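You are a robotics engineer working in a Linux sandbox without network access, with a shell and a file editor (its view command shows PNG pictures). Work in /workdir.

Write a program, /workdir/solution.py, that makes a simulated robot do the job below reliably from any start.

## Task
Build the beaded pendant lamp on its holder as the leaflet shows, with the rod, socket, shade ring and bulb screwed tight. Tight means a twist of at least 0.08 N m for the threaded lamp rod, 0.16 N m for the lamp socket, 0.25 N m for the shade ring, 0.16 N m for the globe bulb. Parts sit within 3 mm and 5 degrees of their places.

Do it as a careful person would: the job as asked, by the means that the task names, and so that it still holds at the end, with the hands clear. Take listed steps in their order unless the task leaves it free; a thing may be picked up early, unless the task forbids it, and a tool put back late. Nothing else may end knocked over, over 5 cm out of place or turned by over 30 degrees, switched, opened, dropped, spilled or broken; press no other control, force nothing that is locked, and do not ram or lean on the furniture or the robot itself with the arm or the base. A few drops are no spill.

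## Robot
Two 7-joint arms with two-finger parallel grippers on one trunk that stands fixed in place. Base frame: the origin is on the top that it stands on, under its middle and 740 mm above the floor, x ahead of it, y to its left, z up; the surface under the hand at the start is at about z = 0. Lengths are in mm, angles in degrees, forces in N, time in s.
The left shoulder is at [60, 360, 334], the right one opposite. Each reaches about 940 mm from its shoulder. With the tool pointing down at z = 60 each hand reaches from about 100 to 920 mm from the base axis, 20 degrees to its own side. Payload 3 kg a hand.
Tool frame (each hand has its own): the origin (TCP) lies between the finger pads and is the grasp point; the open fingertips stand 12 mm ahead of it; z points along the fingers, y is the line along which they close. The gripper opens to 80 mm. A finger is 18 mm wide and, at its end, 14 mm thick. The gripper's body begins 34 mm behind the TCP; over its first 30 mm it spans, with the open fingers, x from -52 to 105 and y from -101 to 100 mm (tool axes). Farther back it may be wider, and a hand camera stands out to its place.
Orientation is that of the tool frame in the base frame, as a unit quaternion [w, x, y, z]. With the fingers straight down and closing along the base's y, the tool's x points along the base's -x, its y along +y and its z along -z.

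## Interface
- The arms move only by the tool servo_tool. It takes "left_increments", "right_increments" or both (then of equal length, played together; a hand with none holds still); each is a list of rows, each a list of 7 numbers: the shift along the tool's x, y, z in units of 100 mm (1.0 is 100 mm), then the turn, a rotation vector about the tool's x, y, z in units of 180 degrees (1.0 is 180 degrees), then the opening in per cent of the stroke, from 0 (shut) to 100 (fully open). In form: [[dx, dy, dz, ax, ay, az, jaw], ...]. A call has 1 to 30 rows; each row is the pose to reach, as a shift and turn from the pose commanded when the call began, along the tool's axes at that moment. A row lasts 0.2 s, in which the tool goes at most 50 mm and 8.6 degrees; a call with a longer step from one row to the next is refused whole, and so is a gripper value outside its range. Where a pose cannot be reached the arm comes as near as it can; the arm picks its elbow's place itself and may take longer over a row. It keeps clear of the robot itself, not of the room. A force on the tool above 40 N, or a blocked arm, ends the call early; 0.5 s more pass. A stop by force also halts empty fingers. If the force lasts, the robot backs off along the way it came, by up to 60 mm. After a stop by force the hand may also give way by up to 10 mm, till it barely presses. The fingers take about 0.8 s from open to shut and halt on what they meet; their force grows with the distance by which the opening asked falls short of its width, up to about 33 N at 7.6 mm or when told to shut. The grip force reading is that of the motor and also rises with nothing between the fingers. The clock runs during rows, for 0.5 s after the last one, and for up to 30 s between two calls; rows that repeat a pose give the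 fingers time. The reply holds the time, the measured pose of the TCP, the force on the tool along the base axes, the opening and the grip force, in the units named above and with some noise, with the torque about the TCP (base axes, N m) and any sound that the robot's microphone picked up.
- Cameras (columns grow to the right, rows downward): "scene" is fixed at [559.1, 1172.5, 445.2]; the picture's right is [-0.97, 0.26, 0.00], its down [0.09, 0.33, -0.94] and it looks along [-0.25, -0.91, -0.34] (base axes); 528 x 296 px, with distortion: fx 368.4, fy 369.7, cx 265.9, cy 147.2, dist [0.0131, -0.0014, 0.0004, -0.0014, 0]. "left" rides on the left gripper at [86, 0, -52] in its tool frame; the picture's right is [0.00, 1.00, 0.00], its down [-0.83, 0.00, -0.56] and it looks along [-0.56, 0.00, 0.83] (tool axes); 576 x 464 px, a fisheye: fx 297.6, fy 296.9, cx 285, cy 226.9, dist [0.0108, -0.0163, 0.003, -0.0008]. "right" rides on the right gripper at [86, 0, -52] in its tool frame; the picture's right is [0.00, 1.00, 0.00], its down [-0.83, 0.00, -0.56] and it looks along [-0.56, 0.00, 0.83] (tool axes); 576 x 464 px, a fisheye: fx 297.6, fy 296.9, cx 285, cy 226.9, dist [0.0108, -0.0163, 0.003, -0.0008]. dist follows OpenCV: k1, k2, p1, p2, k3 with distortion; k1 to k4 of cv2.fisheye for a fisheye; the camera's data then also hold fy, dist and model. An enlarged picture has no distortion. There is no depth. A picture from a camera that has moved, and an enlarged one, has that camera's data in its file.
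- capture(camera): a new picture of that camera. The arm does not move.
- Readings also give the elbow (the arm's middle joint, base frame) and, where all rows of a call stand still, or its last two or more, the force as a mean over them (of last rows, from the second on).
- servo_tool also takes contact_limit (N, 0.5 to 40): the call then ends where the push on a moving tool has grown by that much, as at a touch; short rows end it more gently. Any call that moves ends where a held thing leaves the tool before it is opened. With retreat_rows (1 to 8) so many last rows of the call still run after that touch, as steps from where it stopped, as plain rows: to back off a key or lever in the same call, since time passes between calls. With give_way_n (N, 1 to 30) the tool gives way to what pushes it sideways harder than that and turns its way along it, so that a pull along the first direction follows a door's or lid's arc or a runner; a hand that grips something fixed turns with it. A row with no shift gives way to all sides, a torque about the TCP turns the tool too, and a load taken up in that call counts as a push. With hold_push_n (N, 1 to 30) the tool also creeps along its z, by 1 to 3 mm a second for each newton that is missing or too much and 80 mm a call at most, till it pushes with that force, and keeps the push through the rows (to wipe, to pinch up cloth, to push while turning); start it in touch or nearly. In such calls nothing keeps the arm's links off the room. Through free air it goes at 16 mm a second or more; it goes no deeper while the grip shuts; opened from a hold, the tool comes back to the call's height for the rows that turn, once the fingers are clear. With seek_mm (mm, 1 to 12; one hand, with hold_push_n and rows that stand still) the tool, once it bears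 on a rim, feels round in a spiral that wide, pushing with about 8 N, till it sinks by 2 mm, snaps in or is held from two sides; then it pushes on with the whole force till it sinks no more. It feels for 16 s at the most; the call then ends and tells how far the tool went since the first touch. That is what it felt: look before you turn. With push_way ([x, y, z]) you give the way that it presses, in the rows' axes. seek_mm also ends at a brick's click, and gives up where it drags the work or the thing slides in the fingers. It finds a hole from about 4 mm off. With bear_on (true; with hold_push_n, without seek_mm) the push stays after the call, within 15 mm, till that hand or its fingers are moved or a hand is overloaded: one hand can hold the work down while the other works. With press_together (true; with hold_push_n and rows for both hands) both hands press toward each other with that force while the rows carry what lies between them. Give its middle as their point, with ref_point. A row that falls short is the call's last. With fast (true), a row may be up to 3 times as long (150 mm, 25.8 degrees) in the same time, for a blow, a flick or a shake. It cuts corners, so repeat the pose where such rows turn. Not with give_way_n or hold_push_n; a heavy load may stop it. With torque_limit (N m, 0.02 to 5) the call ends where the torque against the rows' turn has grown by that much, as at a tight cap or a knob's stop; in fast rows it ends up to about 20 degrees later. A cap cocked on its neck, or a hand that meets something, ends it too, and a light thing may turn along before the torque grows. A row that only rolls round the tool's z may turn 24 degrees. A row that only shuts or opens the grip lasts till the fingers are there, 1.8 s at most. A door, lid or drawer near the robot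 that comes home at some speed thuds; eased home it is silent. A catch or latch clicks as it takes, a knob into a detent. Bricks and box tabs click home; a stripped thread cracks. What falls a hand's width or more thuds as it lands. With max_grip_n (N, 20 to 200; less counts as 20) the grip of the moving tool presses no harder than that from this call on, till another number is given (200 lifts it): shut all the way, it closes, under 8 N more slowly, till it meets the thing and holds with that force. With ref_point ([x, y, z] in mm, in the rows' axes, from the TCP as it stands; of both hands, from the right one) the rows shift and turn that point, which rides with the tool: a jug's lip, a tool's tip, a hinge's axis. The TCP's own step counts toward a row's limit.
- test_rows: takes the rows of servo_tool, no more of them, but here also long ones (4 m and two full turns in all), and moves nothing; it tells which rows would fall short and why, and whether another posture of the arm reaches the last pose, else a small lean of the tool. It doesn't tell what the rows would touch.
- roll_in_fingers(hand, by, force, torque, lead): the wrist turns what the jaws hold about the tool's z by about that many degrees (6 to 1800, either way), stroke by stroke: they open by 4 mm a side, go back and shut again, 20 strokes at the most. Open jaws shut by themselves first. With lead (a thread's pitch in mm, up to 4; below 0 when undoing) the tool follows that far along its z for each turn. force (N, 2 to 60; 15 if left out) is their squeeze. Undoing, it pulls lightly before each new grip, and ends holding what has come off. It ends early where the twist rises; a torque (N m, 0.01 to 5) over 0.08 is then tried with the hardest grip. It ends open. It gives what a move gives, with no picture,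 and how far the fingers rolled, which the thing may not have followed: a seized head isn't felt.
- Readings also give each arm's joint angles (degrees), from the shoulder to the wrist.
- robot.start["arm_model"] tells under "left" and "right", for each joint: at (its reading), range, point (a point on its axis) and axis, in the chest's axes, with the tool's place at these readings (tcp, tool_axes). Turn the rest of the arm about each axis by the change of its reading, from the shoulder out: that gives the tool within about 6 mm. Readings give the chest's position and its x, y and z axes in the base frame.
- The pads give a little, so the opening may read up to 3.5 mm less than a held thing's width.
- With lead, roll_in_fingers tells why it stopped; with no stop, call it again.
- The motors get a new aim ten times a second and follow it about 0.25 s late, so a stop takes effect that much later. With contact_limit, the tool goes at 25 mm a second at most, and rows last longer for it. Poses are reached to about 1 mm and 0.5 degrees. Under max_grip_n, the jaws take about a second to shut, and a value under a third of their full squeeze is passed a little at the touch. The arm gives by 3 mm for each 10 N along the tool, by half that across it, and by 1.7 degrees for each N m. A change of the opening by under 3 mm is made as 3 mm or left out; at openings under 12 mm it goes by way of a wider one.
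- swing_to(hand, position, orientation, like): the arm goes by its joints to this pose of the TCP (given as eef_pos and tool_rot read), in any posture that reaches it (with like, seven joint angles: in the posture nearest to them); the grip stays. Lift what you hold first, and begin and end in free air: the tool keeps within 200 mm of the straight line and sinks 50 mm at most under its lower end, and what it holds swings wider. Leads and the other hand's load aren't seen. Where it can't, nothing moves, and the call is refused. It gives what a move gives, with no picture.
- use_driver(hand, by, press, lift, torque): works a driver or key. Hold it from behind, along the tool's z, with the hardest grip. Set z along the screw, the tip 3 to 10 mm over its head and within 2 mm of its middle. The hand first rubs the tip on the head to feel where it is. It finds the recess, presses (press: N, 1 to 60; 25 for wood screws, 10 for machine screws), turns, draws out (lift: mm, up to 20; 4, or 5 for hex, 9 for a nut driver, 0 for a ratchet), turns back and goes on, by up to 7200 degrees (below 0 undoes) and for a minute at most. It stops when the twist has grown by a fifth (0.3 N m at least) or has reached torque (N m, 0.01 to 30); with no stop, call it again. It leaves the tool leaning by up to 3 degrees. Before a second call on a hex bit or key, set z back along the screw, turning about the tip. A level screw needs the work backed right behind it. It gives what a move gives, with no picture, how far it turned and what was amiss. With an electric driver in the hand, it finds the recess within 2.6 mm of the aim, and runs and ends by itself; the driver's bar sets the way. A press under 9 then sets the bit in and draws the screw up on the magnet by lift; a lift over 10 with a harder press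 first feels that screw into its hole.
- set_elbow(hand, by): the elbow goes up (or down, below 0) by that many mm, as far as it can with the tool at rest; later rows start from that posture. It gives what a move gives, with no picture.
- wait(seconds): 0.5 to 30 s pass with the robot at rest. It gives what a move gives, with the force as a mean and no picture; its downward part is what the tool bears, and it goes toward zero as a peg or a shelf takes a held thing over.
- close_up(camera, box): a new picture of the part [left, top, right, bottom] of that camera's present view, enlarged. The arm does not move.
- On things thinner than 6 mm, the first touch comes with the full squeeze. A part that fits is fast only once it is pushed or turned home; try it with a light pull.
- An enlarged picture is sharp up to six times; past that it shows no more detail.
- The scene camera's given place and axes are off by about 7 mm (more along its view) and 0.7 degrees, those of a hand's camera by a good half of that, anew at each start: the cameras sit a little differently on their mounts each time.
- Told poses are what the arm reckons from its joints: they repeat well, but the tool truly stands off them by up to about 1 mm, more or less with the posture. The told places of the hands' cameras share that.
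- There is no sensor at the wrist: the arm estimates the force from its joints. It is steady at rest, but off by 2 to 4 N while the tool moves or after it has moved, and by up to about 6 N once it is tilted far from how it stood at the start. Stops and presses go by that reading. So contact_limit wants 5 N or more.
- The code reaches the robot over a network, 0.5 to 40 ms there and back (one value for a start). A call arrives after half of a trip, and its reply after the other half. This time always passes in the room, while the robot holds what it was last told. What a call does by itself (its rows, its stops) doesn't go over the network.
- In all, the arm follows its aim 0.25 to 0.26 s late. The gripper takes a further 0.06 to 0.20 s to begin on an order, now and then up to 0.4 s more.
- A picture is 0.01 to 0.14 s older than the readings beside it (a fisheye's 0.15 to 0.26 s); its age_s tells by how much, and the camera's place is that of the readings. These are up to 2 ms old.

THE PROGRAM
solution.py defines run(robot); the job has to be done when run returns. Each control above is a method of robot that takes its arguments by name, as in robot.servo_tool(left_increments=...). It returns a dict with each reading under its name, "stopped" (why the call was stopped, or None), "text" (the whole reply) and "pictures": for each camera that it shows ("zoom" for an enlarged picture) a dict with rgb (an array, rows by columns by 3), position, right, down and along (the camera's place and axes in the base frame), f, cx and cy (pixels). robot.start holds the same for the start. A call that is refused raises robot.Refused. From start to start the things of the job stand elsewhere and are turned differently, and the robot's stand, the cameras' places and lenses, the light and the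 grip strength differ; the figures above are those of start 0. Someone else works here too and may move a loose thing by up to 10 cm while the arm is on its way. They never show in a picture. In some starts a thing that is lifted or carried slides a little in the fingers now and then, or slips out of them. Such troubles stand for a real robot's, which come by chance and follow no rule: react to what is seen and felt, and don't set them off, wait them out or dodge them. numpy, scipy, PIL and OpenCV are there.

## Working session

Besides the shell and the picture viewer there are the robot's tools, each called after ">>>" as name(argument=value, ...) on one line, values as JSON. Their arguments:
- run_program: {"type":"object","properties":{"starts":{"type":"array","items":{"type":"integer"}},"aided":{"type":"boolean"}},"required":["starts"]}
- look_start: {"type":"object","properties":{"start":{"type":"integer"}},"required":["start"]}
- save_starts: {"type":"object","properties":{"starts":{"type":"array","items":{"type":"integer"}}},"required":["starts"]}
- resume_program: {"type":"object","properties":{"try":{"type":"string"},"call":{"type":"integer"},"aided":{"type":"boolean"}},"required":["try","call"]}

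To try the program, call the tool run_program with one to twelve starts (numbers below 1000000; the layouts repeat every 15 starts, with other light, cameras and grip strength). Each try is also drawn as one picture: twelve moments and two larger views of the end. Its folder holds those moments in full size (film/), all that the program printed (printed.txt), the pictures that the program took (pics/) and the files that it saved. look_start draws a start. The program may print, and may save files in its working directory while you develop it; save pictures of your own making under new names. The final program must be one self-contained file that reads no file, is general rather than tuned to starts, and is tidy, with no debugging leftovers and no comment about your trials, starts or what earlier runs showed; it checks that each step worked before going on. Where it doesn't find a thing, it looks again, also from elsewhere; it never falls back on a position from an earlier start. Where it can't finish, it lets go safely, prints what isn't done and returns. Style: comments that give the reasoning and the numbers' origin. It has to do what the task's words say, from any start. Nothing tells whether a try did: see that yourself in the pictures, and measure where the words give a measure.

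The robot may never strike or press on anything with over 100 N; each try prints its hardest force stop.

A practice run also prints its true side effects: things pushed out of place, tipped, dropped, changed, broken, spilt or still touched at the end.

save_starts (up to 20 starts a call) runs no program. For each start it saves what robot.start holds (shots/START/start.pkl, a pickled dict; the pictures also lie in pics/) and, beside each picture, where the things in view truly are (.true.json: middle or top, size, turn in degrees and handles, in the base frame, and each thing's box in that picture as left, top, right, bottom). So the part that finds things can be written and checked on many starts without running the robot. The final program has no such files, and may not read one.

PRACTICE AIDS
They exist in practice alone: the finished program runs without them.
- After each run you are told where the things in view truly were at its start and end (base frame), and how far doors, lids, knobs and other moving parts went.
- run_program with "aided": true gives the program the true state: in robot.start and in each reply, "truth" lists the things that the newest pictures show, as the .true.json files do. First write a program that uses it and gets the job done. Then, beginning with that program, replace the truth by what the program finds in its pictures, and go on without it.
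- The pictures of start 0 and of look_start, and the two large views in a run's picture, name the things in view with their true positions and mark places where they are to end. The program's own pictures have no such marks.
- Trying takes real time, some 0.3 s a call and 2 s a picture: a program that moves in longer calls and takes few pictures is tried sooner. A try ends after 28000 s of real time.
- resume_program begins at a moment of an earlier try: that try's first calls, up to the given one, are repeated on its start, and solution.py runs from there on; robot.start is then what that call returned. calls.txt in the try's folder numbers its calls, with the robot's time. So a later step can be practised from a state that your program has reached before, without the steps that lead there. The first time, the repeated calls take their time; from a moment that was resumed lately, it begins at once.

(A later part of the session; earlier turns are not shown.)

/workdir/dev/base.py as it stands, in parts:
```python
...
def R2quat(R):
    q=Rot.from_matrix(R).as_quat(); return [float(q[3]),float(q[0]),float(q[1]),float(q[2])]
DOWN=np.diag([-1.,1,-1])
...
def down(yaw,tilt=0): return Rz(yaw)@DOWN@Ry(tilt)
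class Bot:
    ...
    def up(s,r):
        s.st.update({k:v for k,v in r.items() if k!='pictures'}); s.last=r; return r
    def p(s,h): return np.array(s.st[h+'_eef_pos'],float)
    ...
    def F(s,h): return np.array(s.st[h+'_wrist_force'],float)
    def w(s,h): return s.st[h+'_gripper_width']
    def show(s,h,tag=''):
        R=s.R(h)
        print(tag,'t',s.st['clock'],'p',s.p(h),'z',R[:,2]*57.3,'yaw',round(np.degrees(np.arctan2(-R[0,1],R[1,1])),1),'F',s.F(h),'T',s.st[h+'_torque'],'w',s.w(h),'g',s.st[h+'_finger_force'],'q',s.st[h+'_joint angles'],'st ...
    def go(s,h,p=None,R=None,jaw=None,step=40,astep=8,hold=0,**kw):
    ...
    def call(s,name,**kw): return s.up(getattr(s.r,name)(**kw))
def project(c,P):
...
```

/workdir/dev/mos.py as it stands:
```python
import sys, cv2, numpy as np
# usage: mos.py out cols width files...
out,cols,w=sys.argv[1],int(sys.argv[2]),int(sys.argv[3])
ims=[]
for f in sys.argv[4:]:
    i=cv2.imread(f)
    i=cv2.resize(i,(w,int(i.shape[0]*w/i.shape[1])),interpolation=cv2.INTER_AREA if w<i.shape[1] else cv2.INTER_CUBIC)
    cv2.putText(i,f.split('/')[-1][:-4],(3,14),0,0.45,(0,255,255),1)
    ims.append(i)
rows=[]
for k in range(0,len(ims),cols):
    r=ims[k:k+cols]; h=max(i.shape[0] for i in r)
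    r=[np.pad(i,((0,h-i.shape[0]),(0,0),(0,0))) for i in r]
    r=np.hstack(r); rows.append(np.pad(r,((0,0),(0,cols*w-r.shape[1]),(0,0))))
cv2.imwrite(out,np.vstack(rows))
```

>>> run_program(starts=[13], aided=true)

```text
start 13: the program ran to its end; ended at 138 s after 159 calls; force stops 0; side effects: none; picture: runs/005_start13/film.png
truly, at the start (base frame, mm): pendant canopy middle [461.0, 463.0, 20.0], turned -77.0 degrees; brass collar middle [369.0, 45.0, 6.0], turned -95.0 degrees; large ribbed bead middle [317.0, 320.0, 21.0], turned -80.0 degrees; brass collar middle [280.0, 111.0, 6.0], turned -58.0 degrees; medium ribbed bead middle [179.0, 451.0, 18.0], turned -86.0 degrees; brass collar middle [365.0, 99.0, 6.0], turned -90.0 degrees; small ribbed bead middle [400.0, 319.0, 14.0], turned -92.0 degrees; socket cup middle [168.0, -124.0, 7.0], turned -85.0 degrees; drum shade middle [485.0, -155.0, 20.0], turned -79.0 degrees; threaded lamp rod middle [400.0, -314.0, 111.0], turned -90.0 degrees; lamp socket middle [347.0, -213.0, 24.0], turned -62.0 degrees; shade ring middle [230.0, -287.0, 7.0], turned -78.0 degrees; globe bulb middle [400.0, -372.0, 44.0], turned -90.0 degrees; leaflet middle [564.0, 159.0, 133.0], turned -93.0 degrees
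truly, at the end (base frame, mm): pendant canopy middle [461.0, 463.0, 20.0], turned -77.0 degrees; brass collar middle [369.0, 45.0, 6.0], turned -95.0 degrees; large ribbed bead middle [317.0, 320.0, 21.0], turned -80.0 degrees; brass collar middle [280.0, 111.0, 6.0], turned -58.0 degrees; brass collar middle [365.0, 99.0, 6.0], turned -90.0 degrees; small ribbed bead middle [400.0, 319.0, 14.0], turned -92.0 degrees; socket cup middle [168.0, -124.0, 7.0], turned -85.0 degrees; drum shade middle [485.0, -155.0, 20.0], turned -79.0 degrees; threaded lamp rod middle [408.0, -325.0, 111.0], turned -91.0 degrees; lamp socket middle [347.0, -213.0, 24.0], turned -62.0 degrees; shade ring middle [230.0, -287.0, 7.0], turned -78.0 degrees; globe bulb middle [400.0, -372.0, 44.0], turned -90.0 degrees; leaflet middle [564.0, 159.0, 133.0], turned -93.0 degrees
t 72.7 p [271.2  14.8 120.7] z [ -0.11  -0.23 -57.3 ] yaw 0.0 F [0.7 1.  0.9] T [0.14, 0.14, -0.05] w 80.1 g 0.0 q [12.1, 1.9, 45.7, 155.5, -2.9, 23.1, 60.5] stop None
bush t 75.0 p [296.8  30.7 149.6] z [ -0.03   0.11 -57.3 ] yaw 30.1 F [0.4 0.7 0.6] T [0.03, 0.16, -0.16] w 80.1 g 0.1 q [11.1, -5.1, 44.5, 155.0, 7.4, 28.9, 79.0] stop None
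bush t 78.5 p [263.5  23.1 100. ] z [  0.04   0.11 -57.3 ] yaw -45.2 F [0.6 0.6 1.3] T [0.21, 0.15, -0.03] w 80.1 g 0.1 q [13.2, 5.4, 43.1, 157.2, -11.6, 19.2, 22.0] stop None
bush t 81.3 p [268.2  -3.1 130. ] z [ -0.16   0.01 -57.3 ] yaw -100.1 F [-1.1  0.3  1. ] T [-0.01, 0.09, -0.17] w 80.1 g 0.1 q [8.6, 2.4, 50.8, 152.9, -4.0, 25.7, -37.2] stop None
bush t 84.3 p [271.2  15.5 100.4] z [ -0.02  -0.36 -57.3 ] yaw -150.0 F [-0.6  0.3  1. ] T [0.07, 0.11, 0.03] w 80.1 g 0.0 q [0.9, 9.0, 53.2, 155.0, -20.4, 20.6, -77.0] stop None
bush t 87.4 p [270.4 -44.5 180.5] z [  0.23 -19.55 -53.86] yaw -90.0 F [ 0.2 -0.2  1.2] T [0.08, 0.19, 0.1] w 80.1 g 0.1 q [-1.3, -8.3, 68.4, 152.5, 53.1, 18.7, -71.0] stop None
bush t 92.6 p [256.3  43.2 110. ] z [ -9.98  17.45 -53.66] yaw -59.9 F [0.8 1.  0.6] T [0.06, 0.34, 0.0] w 80.1 g 0.1 q [-42.1, -28.3, 104.8, 145.2, 33.5, 55.1, -26.7] stop None
collar t 95.1 p [280.4  80.3  80.6] z [ -0.16   0.   -57.3 ] yaw -90.4 F [ 0.2 -0.4  0.8] T [0.18, 0.26, -0.05] w 80.1 g 0.0 q [-54.0, -12.4, 115.6, 161.1, 40.4, 17.5, -67.2] stop None
collar t 102.7 p [279.8 169.9  25.6] z [  0.16   0.   -57.3 ] yaw -89.7 F [2.1 1.1 0.9] T [0.04, 0.34, -0.25] w 80.1 g 0.1 q [-47.5, -43.7, 115.9, 162.1, 96.2, 38.5, -111.2] stop None
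large t 109.7 p [357.7 320.8 120.8] z [  0.34   0.12 -57.3 ] yaw 0.2 F [0.3 0.2 0.6] T [0.14, 0.21, 0.0] w 80.1 g 0.2 q [-55.6, -47.8, 83.3, 167.7, 73.0, 50.0, -39.6] stop None
large t 116.5 p [316.3 219.6  35. ] z [ -0.08  -0.24 -57.3 ] yaw 89.8 F [ 0.1 -0.2  0.4] T [-0.03, 0.18, 0.06] w 80.1 g 0.1 q [-47.7, -63.2, 109.0, 163.4, 100.2, 59.1, 60.5] stop None
small t 123.4 p [440.  319.1 120.8] z [  0.11   0.23 -57.3 ] yaw 0.3 F [0.2 0.6 1.6] T [0.03, 0.08, -0.17] w 80.1 g 0.1 q [-70.0, -7.7, 80.4, 159.1, 18.8, 23.3, -6.7] stop None
canopy t 129.9 p [491.3 463.7 129.9] z [ -0.11   0.11 -57.3 ] yaw 0.1 F [1.4 0.5 1. ] T [0.01, 0.25, -0.16] w 80.1 g 0.0 q [-66.3, 7.8, 50.8, 148.0, -13.3, 27.7, -3.8] stop None
canopy t 136.0 p [329.8 463.2  34.5] z [ -0.23  -0.11 -57.3 ] yaw -0.1 F [0.5 0.  1.3] T [0.1, 0.29, -0.01] w 80.1 g 0.0 q [-107.0, -42.6, 113.0, 163.1, 93.3, 38.9, -81.5] stop None
```

```bash
cd /workdir; ls runs/005_start13 | head; head -17 runs/005_start13/printed.txt | cut -c1-210; python3 -c "
import pickle,cv2,numpy as np
D=pickle.load(open('runs/005_start13/d_geom.pkl','rb'))
import os
for i,d in enumerate(D):
    cv2.imwrite(f'tmp/g{i:02d}_{d[\"tag\"]}.png',d['zoom']['rgb'][...,::-1])
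    print(i,d['tag'],d['zoom']['rgb'].shape,d['zoom']['f'],d['zoom']['cx'],d['zoom']['cy'],d['zoom']['along'].round(2),d['full']['along'].round(2))
"; python3 dev/mos.py tmp/c.png 4 400 tmp/g0[789]* tmp/g1[0-5]* tmp/g2[3-9]*
```

```text
calls.txt
d_geom.pkl
film
film.png
pics
printed.txt
solution.py
bush t 5.8 p [271.9  16.6 120. ] z [  0.    0.  -57.3] yaw -0.0 F [-0.4 -1.1 -0.7] T [0.52, 0.25, 0.01] w 80.1 g 0.0 q [24.5, 6.0, 34.7, 150.4, -8.2, 24.9, 66.5] stop None
bush t 8.5 p [291.9  -5.9 149.8] z [  0.13   0.32 -57.3 ] yaw -45.0 F [-0.4  0.4 -0.3] T [0.12, 0.1, -0.07] w 80.1 g 0.1 q [24.3, -1.5, 32.8, 152.2, 1.8, 28.9, 100.4] stop None
bush t 12.4 p [264.2   9.1  99.4] z [ -0.27  -0.24 -57.3 ] yaw 45.0 F [-0.4 -0.9 -1.1] T [0.09, -0.08, -0.01] w 80.1 g 0.0 q [23.0, 9.2, 35.3, 151.7, -14.2, 21.8, 26.2] stop None
bush t 15.3 p [267.   35.7 130.7] z [ -0.07  -0.09 -57.3 ] yaw 100.2 F [-0.1 -1.6 -0.2] T [0.4, 0.02, -0.13] w 80.1 g 0.1 q [15.0, 7.4, 45.6, 147.6, -11.2, 27.7, -29.8] stop None
bush t 18.2 p [271.2  15.8 100.2] z [ -0.03  -0.11 -57.3 ] yaw 149.9 F [-1.1 -1.6 -0.5] T [0.37, 0.12, 0.0] w 80.1 g 0.1 q [9.0, 12.9, 47.4, 149.6, -24.4, 23.6, -71.7] stop None
bush t 21.3 p [270.5  76.7 179.6] z [  0.04  19.7  -53.81] yaw 90.2 F [-1.2 -0.5 -0.3] T [0.16, -0.07, -0.09] w 80.1 g 0.0 q [-1.8, 1.1, 68.2, 150.0, 32.2, 13.1, -54.4] stop None
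bush t 26.6 p [255.1  -9.5 109.4] z [ -9.76 -17.13 -53.8 ] yaw 60.2 F [ 0.2  0.3 -0.2] T [0.2, 0.07, 0.0] w 80.1 g 0.1 q [-47.9, -28.2, 111.6, 140.1, 32.5, 55.9, -23.7] stop None
cup t 31.7 p [167.3 -85.4 110.3] z [ -0.    -0.16 -57.3 ] yaw 89.9 F [ 0.2 -0.9 -0.3] T [0.17, 0.21, 0.03] w 80.1 g 0.0 q [13.3, -23.9, 71.7, 170.7, 54.3, 28.3, -57.4] stop None
cup t 36.0 p [ 169.1 -181.5  259.3] z [ -0.24  -0.4  -57.3 ] yaw 89.7 F [-1.  -0.9 -0.1] T [0.31, 0.0, -0.08] w 80.1 g 0.0 q [4.9, -98.7, 52.3, 173.9, 52.9, 102.8, -79.9] stop None
socket t 41.7 p [ 386.3 -213.6  139.9] z [ -0.11  -0.11 -57.3 ] yaw 0.1 F [ 0.  -1.2  0. ] T [0.24, 0.23, 0.12] w 80.1 g 0.1 q [-50.5, -57.2, 86.4, 157.2, 72.7, 61.5, -24.4] stop None
socket t 46.3 p [ 247.7 -212.   211.4] z [ -0.23   0.   -57.3 ] yaw -0.0 F [ 0.2 -2.   0.2] T [0.26, 0.13, -0.02] w 80.1 g 0.0 q [-18.2, -98.7, 68.0, 173.9, 69.0, 101.1, -12.5] stop None
ring t 48.0 p [ 248.2 -212.7  207.1] z [ -0.45  -0.36 -57.3 ] yaw 3.9 F [-1.3 -1.3 -0.4] T [0.22, -0.04, -0.05] w 80.1 g 0.0 q [-18.5, -98.7, 69.2, 173.9, 69.8, 101.2, -16.7] stop None
shade t 53.1 p [ 486.1 -156.4  129.5] z [  0.     0.11 -57.3 ] yaw -0.1 F [-1.6 -0.6 -0.5] T [0.25, -0.09, -0.02] w 80.1 g 0.1 q [-70.5, -60.2, 97.2, 136.6, 73.2, 64.3, -21.2] stop None
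rodtop t 57.6 p [ 379.7 -314.6  240.1] z [ -0.46  -0.   -57.3 ] yaw 0.1 F [-0.3 -0.2  0.3] T [0.3, 0.17, -0.12] w 80.1 g 0.1 q [-51.7, -62.7, 61.5, 160.5, 54.5, 73.4, -33.9] stop None
rodfoot t 63.6 p [ 270.2 -312.9  257.5] z [ -0.    -0.34 -57.3 ] yaw -0.3 F [-0.2 -0.8 -0.3] T [0.24, 0.13, -0.1] w 80.1 g 0.0 q [66.2, -96.8, -52.8, 173.7, -53.7, 100.9, 61.3] stop None
bush t 72.7 p [271.2  14.8 120.7] z [ -0.11  -0.23 -57.3 ] yaw 0.0 F [0.7 1.  0.9] T [0.14, 0.14, -0.05] w 80.1 g 0.0 q [12.1, 1.9, 45.7, 155.5, -2.9, 23.1, 60.5] stop None
bush t 75.0 p [296.8  30.7 149.6] z [ -0.03   0.11 -57.3 ] yaw 30.1 F [0.4 0.7 0.6] T [0.03, 0.16, -0.16] w 80.1 g 0.1 q [11.1, -5.1, 44.5, 155.0, 7.4, 28.9, 79.0] stop None
0 bush (576, 576, 3) 613.6 286.5 323.7 [ 0.56  0.   -0.83] [ 0.56  0.   -0.83]
1 bush (576, 576, 3) 625.3 285.0 499.4 [ 0.4  -0.39 -0.83] [ 0.4  -0.39 -0.83]
2 bush (576, 576, 3) 563.0 285.3 227.6 [ 0.39  0.39 -0.83] [ 0.39  0.39 -0.83]
3 bush (576, 576, 3) 591.4 291.8 416.6 [-0.1   0.55 -0.83] [-0.1   0.55 -0.83]
4 bush (576, 576, 3) 546.5 295.2 265.5 [-0.49  0.28 -0.83] [-0.49  0.28 -0.83]
5 bush (576, 576, 3) 532.3 284.9 673.8 [-0.    0.81 -0.58] [-0.    0.81 -0.58]
6 bush (576, 576, 3) 634.1 293.6 60.0 [ 0.12  0.22 -0.97] [ 0.12  0.22 -0.97]
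7 cup (576, 576, 3) 1069.9 296.1 638.7 [-0.    0.56 -0.83] [-0.    0.56 -0.83]
8 cup (576, 576, 3) 1705.4 290.9 554.1 [-0.    0.56 -0.83] [-0.    0.56 -0.83]
9 socket (576, 576, 3) 1032.2 281.6 666.4 [ 0.56  0.   -0.83] [ 0.56  0.   -0.83]
10 socket (576, 576, 3) 1730.5 296.7 179.2 [ 0.56  0.   -0.83] [ 0.56  0.   -0.83]
11 ring (576, 576, 3) 1458.4 740.7 847.8 [ 0.55  0.03 -0.83] [ 0.55  0.03 -0.83]
12 shade (576, 576, 3) 384.5 283.4 356.0 [ 0.56  0.   -0.83] [ 0.56  0.   -0.83]
13 rodtop (576, 576, 3) 1488.7 273.8 -159.5 [ 0.56  0.   -0.83] [ 0.56  0.   -0.83]
14 rodfoot (576, 576, 3) 1728.2 284.7 155.7 [ 0.56 -0.01 -0.83] [ 0.56 -0.01 -0.83]
15 bulb (576, 576, 3) 1672.2 587.0 120.1 [ 0.56 -0.01 -0.83] [ 0.56 -0.01 -0.83]
16 bush (576, 576, 3) 616.3 281.2 315.2 [ 0.56 -0.   -0.83] [ 0.56 -0.   -0.83]
17 bush (576, 576, 3) 625.3 289.2 491.1 [ 0.49  0.28 -0.83] [ 0.49  0.28 -0.83]
18 bush (576, 576, 3) 557.4 285.2 226.9 [ 0.4  -0.4  -0.83] [ 0.4  -0.4  -0.83]
19 bush (576, 576, 3) 580.5 289.2 412.3 [-0.1  -0.55 -0.83] [-0.1  -0.55 -0.83]
20 bush (576, 576, 3) 535.2 293.9 270.3 [-0.49 -0.29 -0.82] [-0.49 -0.29 -0.82]
21 bush (576, 576, 3) 529.7 289.2 672.9 [ 0.   -0.81 -0.59] [ 0.   -0.81 -0.59]
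22 bush (576, 576, 3) 633.2 290.6 58.9 [ 0.12 -0.21 -0.97] [ 0.12 -0.21 -0.97]
23 collar (576, 576, 3) 1709.9 287.8 622.0 [-0.   -0.56 -0.83] [-0.   -0.56 -0.83]
24 collar (576, 576, 3) 1500.9 284.8 -587.2 [ 0.   -0.56 -0.83] [ 0.   -0.56 -0.83]
25 large (576, 576, 3) 1027.3 294.0 634.1 [ 0.57  0.01 -0.82] [ 0.57  0.01 -0.82]
26 large (576, 576, 3) 1079.8 302.5 -554.5 [-0.    0.56 -0.83] [-0.    0.56 -0.83]
27 small (576, 576, 3) 1404.4 287.8 752.1 [ 0.56  0.01 -0.83] [ 0.56  0.01 -0.83]
28 canopy (576, 576, 3) 431.0 290.2 445.1 [ 0.56  0.   -0.83] [ 0.56  0.   -0.83]
29 canopy (576, 576, 3) 549.5 287.8 -121.9 [ 0.56 -0.   -0.83] [ 0.56 -0.   -0.83]
30 canopy (576, 576, 3) 1374.5 287.8 -891.2 [ 0.56 -0.   -0.83] [ 0.56 -0.   -0.83]
```

View /workdir/tmp/c.png

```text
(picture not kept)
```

```bash
cd /workdir
cat > dev/m1.py <<'EOF'
import sys; sys.path.insert(0,'dev')
from base import *
D=pickle.load(open('runs/005_start13/d_geom.pkl','rb'))
def rect(c,cen,half,z,res):
    n=int(2*half/res); g=(np.arange(n)-(n-1)/2)*res
    X,Y=np.meshgrid(cen[0]+g,cen[1]-g)
    uv=project(c,np.c_[X.ravel(),Y.ravel(),np.full(n*n,z)]).astype(np.float32).reshape(n,n,2)
    return cv2.remap(c['rgb'],uv[...,0],uv[...,1],cv2.INTER_CUBIC)
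if __name__=='__main__':
    for i in (0,3,5,6,16):
        d=D[i]
        print(d['R'].T@(d['full']['position']-d['p']), d['R'].T@d['full']['along'],d['R'].T@d['full']['right'])
    ims=[rect(D[i]['full'],[271,16],100,16,0.5) for i in (0,3,4)]
    ims+=[rect(D[i]['zoom'],[271,16],50,18,0.25) for i in (0,3,4)]
    cv2.imwrite('tmp/c.png',np.vstack([np.hstack(ims[:3]),np.hstack(ims[3:])])[...,::-1])
EOF
python3 dev/m1.py
```

```text
[ 86.1  -1.  -52.9] [-0.56  0.    0.83] [ 0.  1. -0.]
[ 87.31  -0.18 -52.82] [-0.56  0.    0.83] [0. 1. 0.]
[ 87.1   -0.68 -53.53] [-0.56  0.    0.83] [ 0.  1. -0.]
[ 87.18  -0.56 -52.59] [-0.56  0.    0.83] [ 0.  1. -0.]
[ 86.7   -0.51 -51.53] [-0.56  0.    0.83] [ 0.  1. -0.]
```

View /workdir/tmp/c.png

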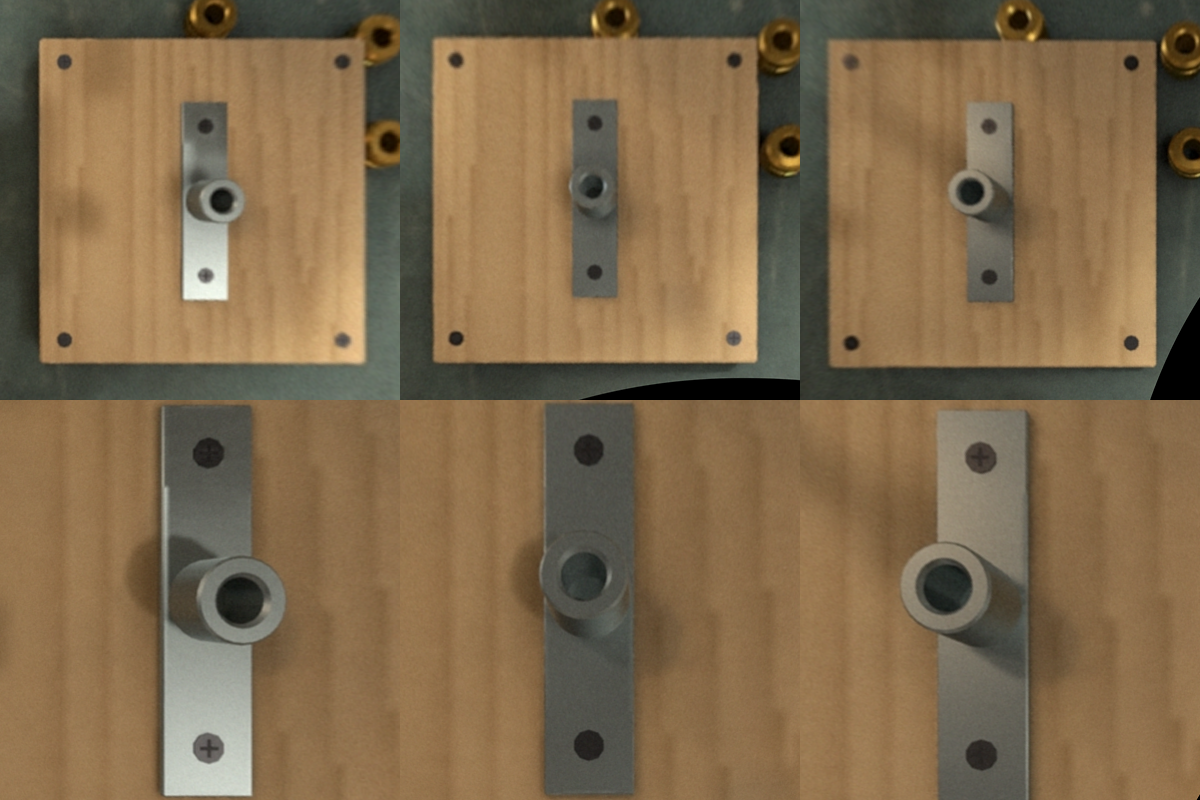

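```bash
cd /workdir; cat > dev/e3.py <<'EOF'
def run(robot):
    b=Bot(robot); h='right'
    def rep(tag):
        c=robot.capture(camera=h)['pictures'][h]
        R=b.R(h); Rc=np.c_[c['right'],c['down'],c['along']]
        print(tag,'p',b.p(h),'cam',c['position'],'intool',R.T@(c['position']-b.p(h)),(R.T@Rc[:,2]*57.3),'rv',Rot.from_matrix(DOWN.T@R).as_rotvec(degrees=True),'F',b.F(h))
    rep('start')
    b.go(h,[400,-150,330],down(0)); rep('go')
    b.call('wait',seconds=0.5); rep('wait')
    b.call('wait',seconds=1); rep('wait')
    b.go(h,hold=1); rep('hold')
    b.go(h,hold=1); rep('hold')
    b.call('wait',seconds=0.5); rep('wait')
    for i in range(4):
        b.go(h,b.p(h)+[0.5,0,0]); rep('x+.5')
    for i in range(3):
        b.go(h,b.p(h)+[0,0,-10]); rep('z-10')
    b.go(h,[300,0,200],down(60)); rep('go')
    b.call('wait',seconds=0.5); rep('wait')
    b.go(h,[300,0,200],down(60)); rep('go')
    b.go(h,[300,0,200],down(60)); rep('go')
    r=b.call('swing_to',hand=h,position=[350,-100,250],orientation=R2quat(down(30))); rep('swing'); print(r['text'][:60], b.st[h+'_joint angles'])
    b.call('wait',seconds=0.5); rep('wait')
    r=b.call('swing_to',hand=h,position=[350,-100,250],orientation=R2quat(down(30)),like=[90,-30,-40,150,-30,50,30]); rep('swing'); print(r['clock'], b.st[h+'_joint angles'])
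    b.go(h,[350,-100,150]); b.show(h)
    b.go(h,[350,-100,250]); b.show(h)
    r=robot.test_rows(right_increments=[[1.5,-2,2.2,0,0,0,100]]); print(r)
EOF
cat dev/base.py dev/e3.py > solution.py
```

```text
(no output)
```

>>> run_program(starts=[13])

```text
start 13: the program ran to its end; ended at 24 s after 44 calls; force stops 0; side effects: none; picture: runs/006_start13/film.png
truly, at the start (base frame, mm): pendant canopy middle [461.0, 463.0, 20.0], turned -77.0 degrees; brass collar middle [369.0, 45.0, 6.0], turned -95.0 degrees; large ribbed bead middle [317.0, 320.0, 21.0], turned -80.0 degrees; brass collar middle [280.0, 111.0, 6.0], turned -58.0 degrees; medium ribbed bead middle [179.0, 451.0, 18.0], turned -86.0 degrees; brass collar middle [365.0, 99.0, 6.0], turned -90.0 degrees; small ribbed bead middle [400.0, 319.0, 14.0], turned -92.0 degrees; socket cup middle [168.0, -124.0, 7.0], turned -85.0 degrees; drum shade middle [485.0, -155.0, 20.0], turned -79.0 degrees; threaded lamp rod middle [400.0, -314.0, 111.0], turned -90.0 degrees; lamp socket middle [347.0, -213.0, 24.0], turned -62.0 degrees; shade ring middle [230.0, -287.0, 7.0], turned -78.0 degrees; globe bulb middle [400.0, -372.0, 44.0], turned -90.0 degrees; leaflet middle [564.0, 159.0, 133.0], turned -93.0 degrees
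truly, at the end (base frame, mm): pendant canopy middle [461.0, 463.0, 20.0], turned -77.0 degrees; brass collar middle [369.0, 45.0, 6.0], turned -95.0 degrees; large ribbed bead middle [317.0, 320.0, 21.0], turned -80.0 degrees; brass collar middle [280.0, 111.0, 6.0], turned -58.0 degrees; medium ribbed bead middle [179.0, 451.0, 18.0], turned -86.0 degrees; brass collar middle [365.0, 99.0, 6.0], turned -90.0 degrees; small ribbed bead middle [400.0, 319.0, 14.0], turned -92.0 degrees; socket cup middle [168.0, -124.0, 7.0], turned -85.0 degrees; drum shade middle [485.0, -155.0, 20.0], turned -79.0 degrees; threaded lamp rod middle [400.0, -314.0, 111.0], turned -90.0 degrees; lamp socket middle [347.0, -213.0, 24.0], turned -62.0 degrees; shade ring middle [230.0, -287.0, 7.0], turned -78.0 degrees; globe bulb middle [400.0, -372.0, 44.0], turned -90.0 degrees; leaflet middle [564.0, 159.0, 133.0], turned -93.0 degrees
  0.3]
x+.5 p [ 400.9 -150.3  329.7] cam [ 314.9 -151.2  382.9] intool [ 86.   -0.9 -53.2] [-32.18   0.07  47.41] rv [0. 0. 0.] F [-0.3 -0.5  0.1]
x+.5 p [ 400.9 -150.3  329.7] cam [ 314.9 -151.2  382.9] intool [ 86.   -0.9 -53.2] [-32.19   0.07  47.4 ] rv [0. 0. 0.] F [-0.4 -0.5  0.1]
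x+.5 p [ 401.9 -150.5  329.7] cam [ 316.  -151.5  382.6] intool [ 85.9  -1.  -52.9] [-32.17   0.08  47.41] rv [0. 0. 0.] F [-0.9 -0.8 -0.5]
z-10 p [ 402.1 -150.3  319.8] cam [ 316.3 -151.4  372.7] intool [ 85.8  -1.1 -52.9] [-32.17   0.09  47.42] rv [0. 0. 0.] F [ 0.  -0.6  0.1]
z-10 p [ 402.1 -150.3  309.5] cam [ 316.2 -151.3  362.5] intool [ 85.9  -1.  -53. ] [-32.16   0.06  47.42] rv [0. 0. 0.] F [-0.9  0.8 -0.2]
z-10 p [ 402.3 -150.2  300. ] cam [ 316.4 -151.2  352.7] intool [ 85.9  -1.  -52.7] [-32.19   0.09  47.41] rv [0. 0. 0.] F [-0.8 -0.4 -0.3]
go p [299.    0.3 199.6] cam [256.9 -75.8 252.9] intool [ 86.91  -1.11 -53.39] [-32.15   0.09  47.43] rv [ -0.12   0.   -60.26] F [ 0.5 -0.8 -0.1]
wait p [299.4  -0.1 199.9] cam [257.  -76.1 253. ] intool [ 86.91  -0.94 -53.28] [-32.19   0.06  47.41] rv [ -0.24   0.   -60.1 ] F [ 0.4 -0.8 -0.1]
go p [300.6  -0.2 199.9] cam [257.9 -76.  252.8] intool [ 86.98  -0.53 -52.93] [-32.24   0.02  47.37] rv [ -0.24   0.12 -60.1 ] F [ 0. -1.  0.]
go p [299.4   0.8 200.1] cam [256.3 -74.5 253.2] intool [ 86.88  -0.59 -52.9 ] [-32.21   0.03  47.38] rv [  0.48  -0.12 -60.1 ] F [-0.6 -1.5 -0.8]
swing p [ 349.7 -100.5  250.2] cam [ 275.3 -144.9  303.3] intool [ 86.68  -0.99 -53.03] [-32.25   0.    47.36] rv [ -0.23   0.12 -30.02] F [-1.1 -1.  -1.2]
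clock: 18.2
left_eef_pos: [622.2, 281.0, 351.7]
left_tool_ro [30.7, -21.4, 11.4, 154.0, 5.9, 47.2, 7.3]
wait p [349.9 -99.8 250.3] cam [ 275.6 -143.9  303.4] intool [ 86.5   -0.99 -52.93] [-32.23   0.07  47.38] rv [  0.     0.12 -30.02] F [-1.3 -1.6 -0.8]
swing p [349.9 -99.7 250.4] cam [ 275.3 -144.   303.1] intool [ 86.7   -1.   -52.79] [-32.25   0.09  47.36] rv [ -0.23   0.   -29.91] F [-0.5 -0.3 -0.7]
21.6 [86.4, -29.0, -45.6, 152.8, -26.2, 51.3, 31.8]
 t 22.7 p [ 350.4 -101.3  149.6] z [ -0.17   0.19 -57.3 ] yaw 29.9 F [ 0.4 -0.3 -0.2] T [0.32, 0.18, 0.08] w 80.1 g 0.0 q [96.0, -10.8, -58.0, 157.7, -18.5, 29.3, 24.8] stop None
 t 24.0 p [349.3 -99.4 250.1] z [  0.05   0.25 -57.3 ] yaw 29.9 F [-0.9 -0.1 -0.4] T [0.19, 0.1, 0.0] w 80.1 g 0.0 q [86.9, -29.2, -45.9, 152.9, -26.5, 51.2, 32.2] stop None
{'stopped': None, 'text': 'every row is in reach', 'every row is in reach': '', 'pictures': {}}
```

```bash
cd /workdir; head -9 runs/006_start13/printed.txt | cut -c1-200
```

```text
start p [ 624.4 -167.1  362.4] cam [ 538.4 -168.   415.3] intool [ 86.   -0.9 -52.9] [-32.18   0.1   47.41] rv [0. 0. 0.] F [0. 0. 0.]
go p [ 399.7 -150.4  329.6] cam [ 313.5 -151.4  382.3] intool [ 85.99  -1.   -53.04] [-32.15   0.05  47.43] rv [ 0.   -0.23  0.  ] F [ 0.4 -0.5  0.5]
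wait p [ 400.  -150.4  329.8] cam [ 313.7 -151.4  382.8] intool [ 86.3  -1.  -53. ] [-32.18   0.09  47.41] rv [0. 0. 0.] F [ 0.3 -0.6  0.5]
wait p [ 400.1 -150.4  329.8] cam [ 313.8 -151.4  382.8] intool [ 86.3  -1.  -53. ] [-32.18   0.1   47.41] rv [0. 0. 0.] F [ 0.2 -0.4  0.4]
hold p [ 400.1 -150.4  329.8] cam [ 313.8 -151.4  382.8] intool [ 86.3  -1.  -53. ] [-32.18   0.09  47.41] rv [0. 0. 0.] F [ 0.2 -0.7  0.5]
hold p [ 400.1 -150.4  329.8] cam [ 313.8 -151.4  382.8] intool [ 86.3  -1.  -53. ] [-32.18   0.09  47.41] rv [0. 0. 0.] F [ 0.1 -0.4  0.3]
wait p [ 400.1 -150.4  329.8] cam [ 313.8 -151.4  382.8] intool [ 86.3  -1.  -53. ] [-32.18   0.09  47.41] rv [0. 0. 0.] F [ 0.2 -0.5  0.4]
x+.5 p [ 400.1 -150.4  329.8] cam [ 313.8 -151.4  382.8] intool [ 86.3  -1.  -53. ] [-32.18   0.09  47.41] rv [0. 0. 0.] F [ 0.2 -0.5  0.3]
x+.5 p [ 400.9 -150.3  329.7] cam [ 314.9 -151.2  382.9] intool [ 86.   -0.9 -53.2] [-32.18   0.07  47.41] rv [0. 0. 0.] F [-0.3 -0.5  0.1]
```

```bash
cd /workdir
cat > dev/m2.py <<'EOF'
import sys; sys.path.insert(0,'dev')
from m1 import *
from scipy.optimize import least_squares
from scipy.ndimage import map_coordinates, gaussian_filter
def corr(c,x):
    c=dict(c); Rc=np.c_[c['right'],c['down'],c['along']]
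    U,_,V=np.linalg.svd(Rc); Rc=U@V
    c['position']=c['position']+Rc@x[:3]; Rc=Rc@Rot.from_rotvec(x[3:],degrees=True).as_matrix()
    c['right'],c['down'],c['along']=Rc.T
    return c
def circ(c,cen,z,r,search,sign,res=0.15):
    im=rect(c,cen,r+search+2,z,res).astype(np.float32).mean(2)
    g=np.log(gaussian_filter(im,1.5)+10); gy,gx=np.gradient(g)
    n=int(r/res)+4; yy,xx=np.mgrid[-n:n+1,-n:n+1]; d=np.hypot(xx,yy)+1e-9; w=np.exp(-0.5*((d-r/res)/1.5)**2)
    m=np.hypot(gx,gy); k=1/(m+0.03)
    s=sign*(cv2.filter2D(gx*k,-1,(w*xx/d).astype(np.float32))+cv2.filter2D(gy*k,-1,(w*yy/d).astype(np.float32)))/w.sum()
    N=len(s); e=int(r/res); s[:e]=s[-e:]=-1; s[:,:e]=s[:,-e:]=-1
    i,j=np.unravel_index(s.argmax(),s.shape)
    return np.array([cen[0]+(j-(N-1)/2)*res,cen[1]-(i-(N-1)/2)*res,z]),s.max()
if __name__=='__main__':
    L0=np.array([[202,85,16],[340,85,16],[202,-53,16],[340,-53,16],[271,53,18],[271,-21,18],[271,16,34.]])
    obs=[]
    for i in list(range(7))+list(range(16,23)):
        d=D[i]
        for k,P in enumerate(L0):
            c=d['full'] if k<4 else d['zoom']
            Q,s=circ(c,P,P[2],3.7 if k<6 else 5.3,6,1)
            if s>0.2: obs.append((i,k,c,project(c,Q)[0]))
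    def res(x,which=None):
        out=[]
        for i,k,c,uv in obs:
            cc=corr(c,x[:6] if i<10 else x[6:12]); P=x[12:].reshape(-1,3)[k]+(x[-0:][:0].sum())
            out.append((project(cc,P)[0]-uv)/c['f']*np.linalg.norm(P-c['position']))
        return np.ravel(out)
    r=least_squares(res,np.r_[np.zeros(12),L0.ravel()],loss='soft_l1',f_scale=0.3)
    print(r.x[:12].reshape(2,6)); print(r.x[12:].reshape(-1,3)); e=np.linalg.norm(res(r.x).reshape(-1,2),axis=1); print(len(e),np.percentile(e,[50,75,90,100]))
    np.save('tmp/he13.npy',r.x[:12].reshape(2,6))
    allobs=obs
    for nm,sel in (('right',lambda i:i<10),('left',lambda i:i>10)):
        obs=[o for o in allobs if sel(o[0])]
        r=least_squares(res,np.r_[np.zeros(12),L0.ravel()],loss='soft_l1',f_scale=0.3)
        print(nm,r.x[:12].reshape(2,6)); print(r.x[12:].reshape(-1,3)[[0,3,4,5,6]]); e=np.linalg.norm(res(r.x).reshape(-1,2),axis=1); print(len(e),np.percentile(e,[50,75,90,100]))
EOF
python3 dev/m2.py
```

```text
[[-1.88 -0.31  0.33  0.22  0.2   0.11]
 [-0.54  2.58  8.73 -0.13  0.17 -0.02]]
[[201.72  82.29  19.03]
 [337.96  82.26  18.55]
 [201.89 -53.65  19.06]
 [337.69 -53.79  18.72]
 [269.82  50.23  21.54]
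 [269.85 -21.57  21.44]
 [269.81  14.33  33.86]]
90 [ 0.3   0.46  0.56 13.22]
right [[ -2.46  -0.02  -0.07   0.18   0.33   0.1 ]
 [  8.27 -22.58  50.6  -24.09  14.81  16.11]]
[[202.08  82.23  19.52]
 [338.12 -53.7   19.16]
 [270.08  50.16  22.29]
 [270.14 -21.57  22.13]
 [270.06  14.18  34.64]]
45 [0.15 0.21 0.29 8.88]
left [[  0.77   9.78  -0.21 -12.87 -15.68  -3.01]
 [ -0.76   2.24   9.1   -0.08   0.18   0.  ]]
[[201.34  82.43  18.28]
 [337.54 -54.01  17.77]
 [269.46  50.32  20.51]
 [269.52 -21.59  20.61]
 [269.48  14.45  33.4 ]]
45 [ 0.18  0.28  0.37 13.3 ]
```

```bash
cd /workdir
cat > dev/m3.py <<'EOF'
import sys; sys.path.insert(0,'dev')
from m2 import *
from scipy.ndimage import maximum_filter
HE={'right':np.array([-2.2,-0.15,0.4,0.2,0.27,0.1]),'left':np.array([-0.65,2.4,8.8,-0.1,0.18,0.])}
def grad(c,s=1.2):
    g=np.log(gaussian_filter(c['rgb'].astype(np.float32).mean(2),s)+10); gy,gx=np.gradient(g); return gx,gy
def rzmap(c,cen,rs,zs):
    gx,gy=grad(c); a=np.linspace(0,2*np.pi,120,endpoint=False); M=np.zeros((len(zs),len(rs)))
    for i,z in enumerate(zs):
        P=np.stack([cen[0]+rs[:,None]*np.cos(a),cen[1]+rs[:,None]*np.sin(a),np.full((len(rs),120),z)],-1)
        uv=project(c,P.reshape(-1,3)).reshape(len(rs),120,2); t=np.roll(uv,1,1)-np.roll(uv,-1,1); t/=np.linalg.norm(t,axis=2,keepdims=True)
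        X=map_coordinates(gx,[uv[...,1],uv[...,0]],order=1); Y=map_coordinates(gy,[uv[...,1],uv[...,0]],order=1)
        n=np.abs(X*t[...,1]-Y*t[...,0]); M[i]=(n/(np.hypot(X,Y)+0.02)).mean(1)
    return M
if __name__=='__main__':
  out=[]
  for i,cen,zt,rt,R,H in [(7,(168,-124),14,23.3,26,14),(10,(347,-213),48,18,25,48),(11,(230,-287),13,19,28,13),(12,(485,-155),40,69.5,72,40),(23,(280,111),12,5.7,13,12),(25,(317,320),42,7,27,42),(27,(400,319),28,7,18,28),(29,(461,463),40,7,62,40),(0,(270,14.3),35,9.8,12,35)]:
    c=corr(D[i]['zoom'],HE[D[i]['h']])
    rs=np.arange(3,R,0.1 if R<40 else 0.2); zs=np.arange(-1,H+2,0.25)
    best=max(((rzmap(c,(cen[0]+dx,cen[1]+dy),rs[(rs>rt-3)&(rs<rt+3)],[zt]).max(),dx,dy) for dx in np.arange(-1.5,1.6,.3) for dy in np.arange(-1.5,1.6,.3)))
    cc=(cen[0]+best[1],cen[1]+best[2])
    M=rzmap(c,cc,rs,zs)
    pk=np.argwhere((M==maximum_filter(M,(9,7)))&(M>0.25)); pk=sorted(pk,key=lambda p:-M[tuple(p)])[:10]
    print(D[i]['tag'],np.round(best,2),[(round(float(rs[j]),1),float(zs[k]),round(float(M[k,j]),2)) for k,j in pk])
EOF
python3 dev/m3.py
```

```text
cup [0.87 0.   0.  ] [(23.3, 14.25, 0.87), (5.8, 2.75, 0.81), (6.5, 5.5, 0.8), (5.4, 5.0, 0.73), (19.8, 14.5, 0.68), (20.8, 15.5, 0.67), (22.6, 8.0, 0.59), (22.9, 10.5, 0.58), (4.2, 4.5, 0.58), (3.9, 2.5, 0.56)]
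socket [0.77 1.2  0.9 ] [(14.5, 48.25, 0.88), (13.4, 46.75, 0.83), (12.6, 45.5, 0.8), (17.2, 48.0, 0.77), (18.6, 46.5, 0.72), (13.8, 43.5, 0.65), (14.8, 44.75, 0.64), (15.2, 41.75, 0.63), (5.4, 36.25, 0.63), (16.3, 43.0, 0.61)]
ring [0.9 0.6 0.6] [(19.3, 12.75, 0.9), (26.2, 13.25, 0.82), (25.4, 14.25, 0.7), (19.9, 14.75, 0.69), (27.4, 8.75, 0.65), (17.7, 6.0, 0.63), (18.1, 5.25, 0.63), (18.9, 3.0, 0.6), (25.5, -1.0, 0.55), (26.0, 0.75, 0.54)]
shade [ 0.87  0.3  -0.6 ] [(19.2, 3.75, 0.94), (70.2, 39.75, 0.87), (66.6, 40.75, 0.82), (70.4, 37.5, 0.81), (67.0, 5.0, 0.62), (66.2, 7.25, 0.62), (67.0, -1.0, 0.59), (16.8, 4.0, 0.58), (12.6, 17.0, 0.53), (11.8, 19.0, 0.53)]
collar [ 0.83 -0.3  -0.6 ] [(5.5, 12.25, 0.84), (6.5, 13.25, 0.72), (11.9, 11.75, 0.68), (12.4, 10.75, 0.63), (10.4, 13.25, 0.58), (12.4, 9.0, 0.58), (4.0, 6.0, 0.56), (4.9, 10.25, 0.45), (11.8, 2.0, 0.45), (11.0, 3.75, 0.44)]
large [ 0.89 -0.9  -0.3 ] [(5.7, 42.0, 0.89), (4.5, 36.5, 0.73), (25.0, 26.0, 0.64), (6.7, 43.0, 0.57), (6.3, 43.75, 0.57), (10.9, 43.0, 0.44), (26.9, 21.0, 0.36), (24.2, 9.25, 0.35), (20.7, 36.5, 0.33), (23.1, -1.0, 0.32)]
small [ 0.89 -0.6  -0.3 ] [(5.6, 28.5, 0.91), (6.7, 29.5, 0.71), (16.5, 17.75, 0.66), (4.4, 22.25, 0.58), (4.9, 21.25, 0.53), (3.0, 17.0, 0.52), (3.8, 19.75, 0.52), (3.0, 13.0, 0.51), (3.5, 15.5, 0.49), (3.9, 17.0, 0.48)]
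canopy [ 0.89  0.6  -1.2 ] [(4.0, 40.0, 0.89), (6.0, 40.75, 0.72), (13.0, 40.5, 0.67), (10.2, 38.5, 0.64), (8.6, 38.0, 0.64), (3.4, 23.0, 0.62), (15.0, 40.0, 0.62), (4.4, 37.25, 0.61), (61.8, -0.75, 0.55), (9.0, 41.5, 0.54)]
bush [0.75 0.6  0.  ] [(5.2, 33.5, 0.92), (6.1, 35.0, 0.84), (9.3, 34.75, 0.76), (10.0, 33.75, 0.73), (7.8, 29.5, 0.67), (10.6, 23.0, 0.63), (3.4, 36.75, 0.58), (3.8, 36.5, 0.58), (7.1, 12.0, 0.56), (3.5, 29.25, 0.54)]
```

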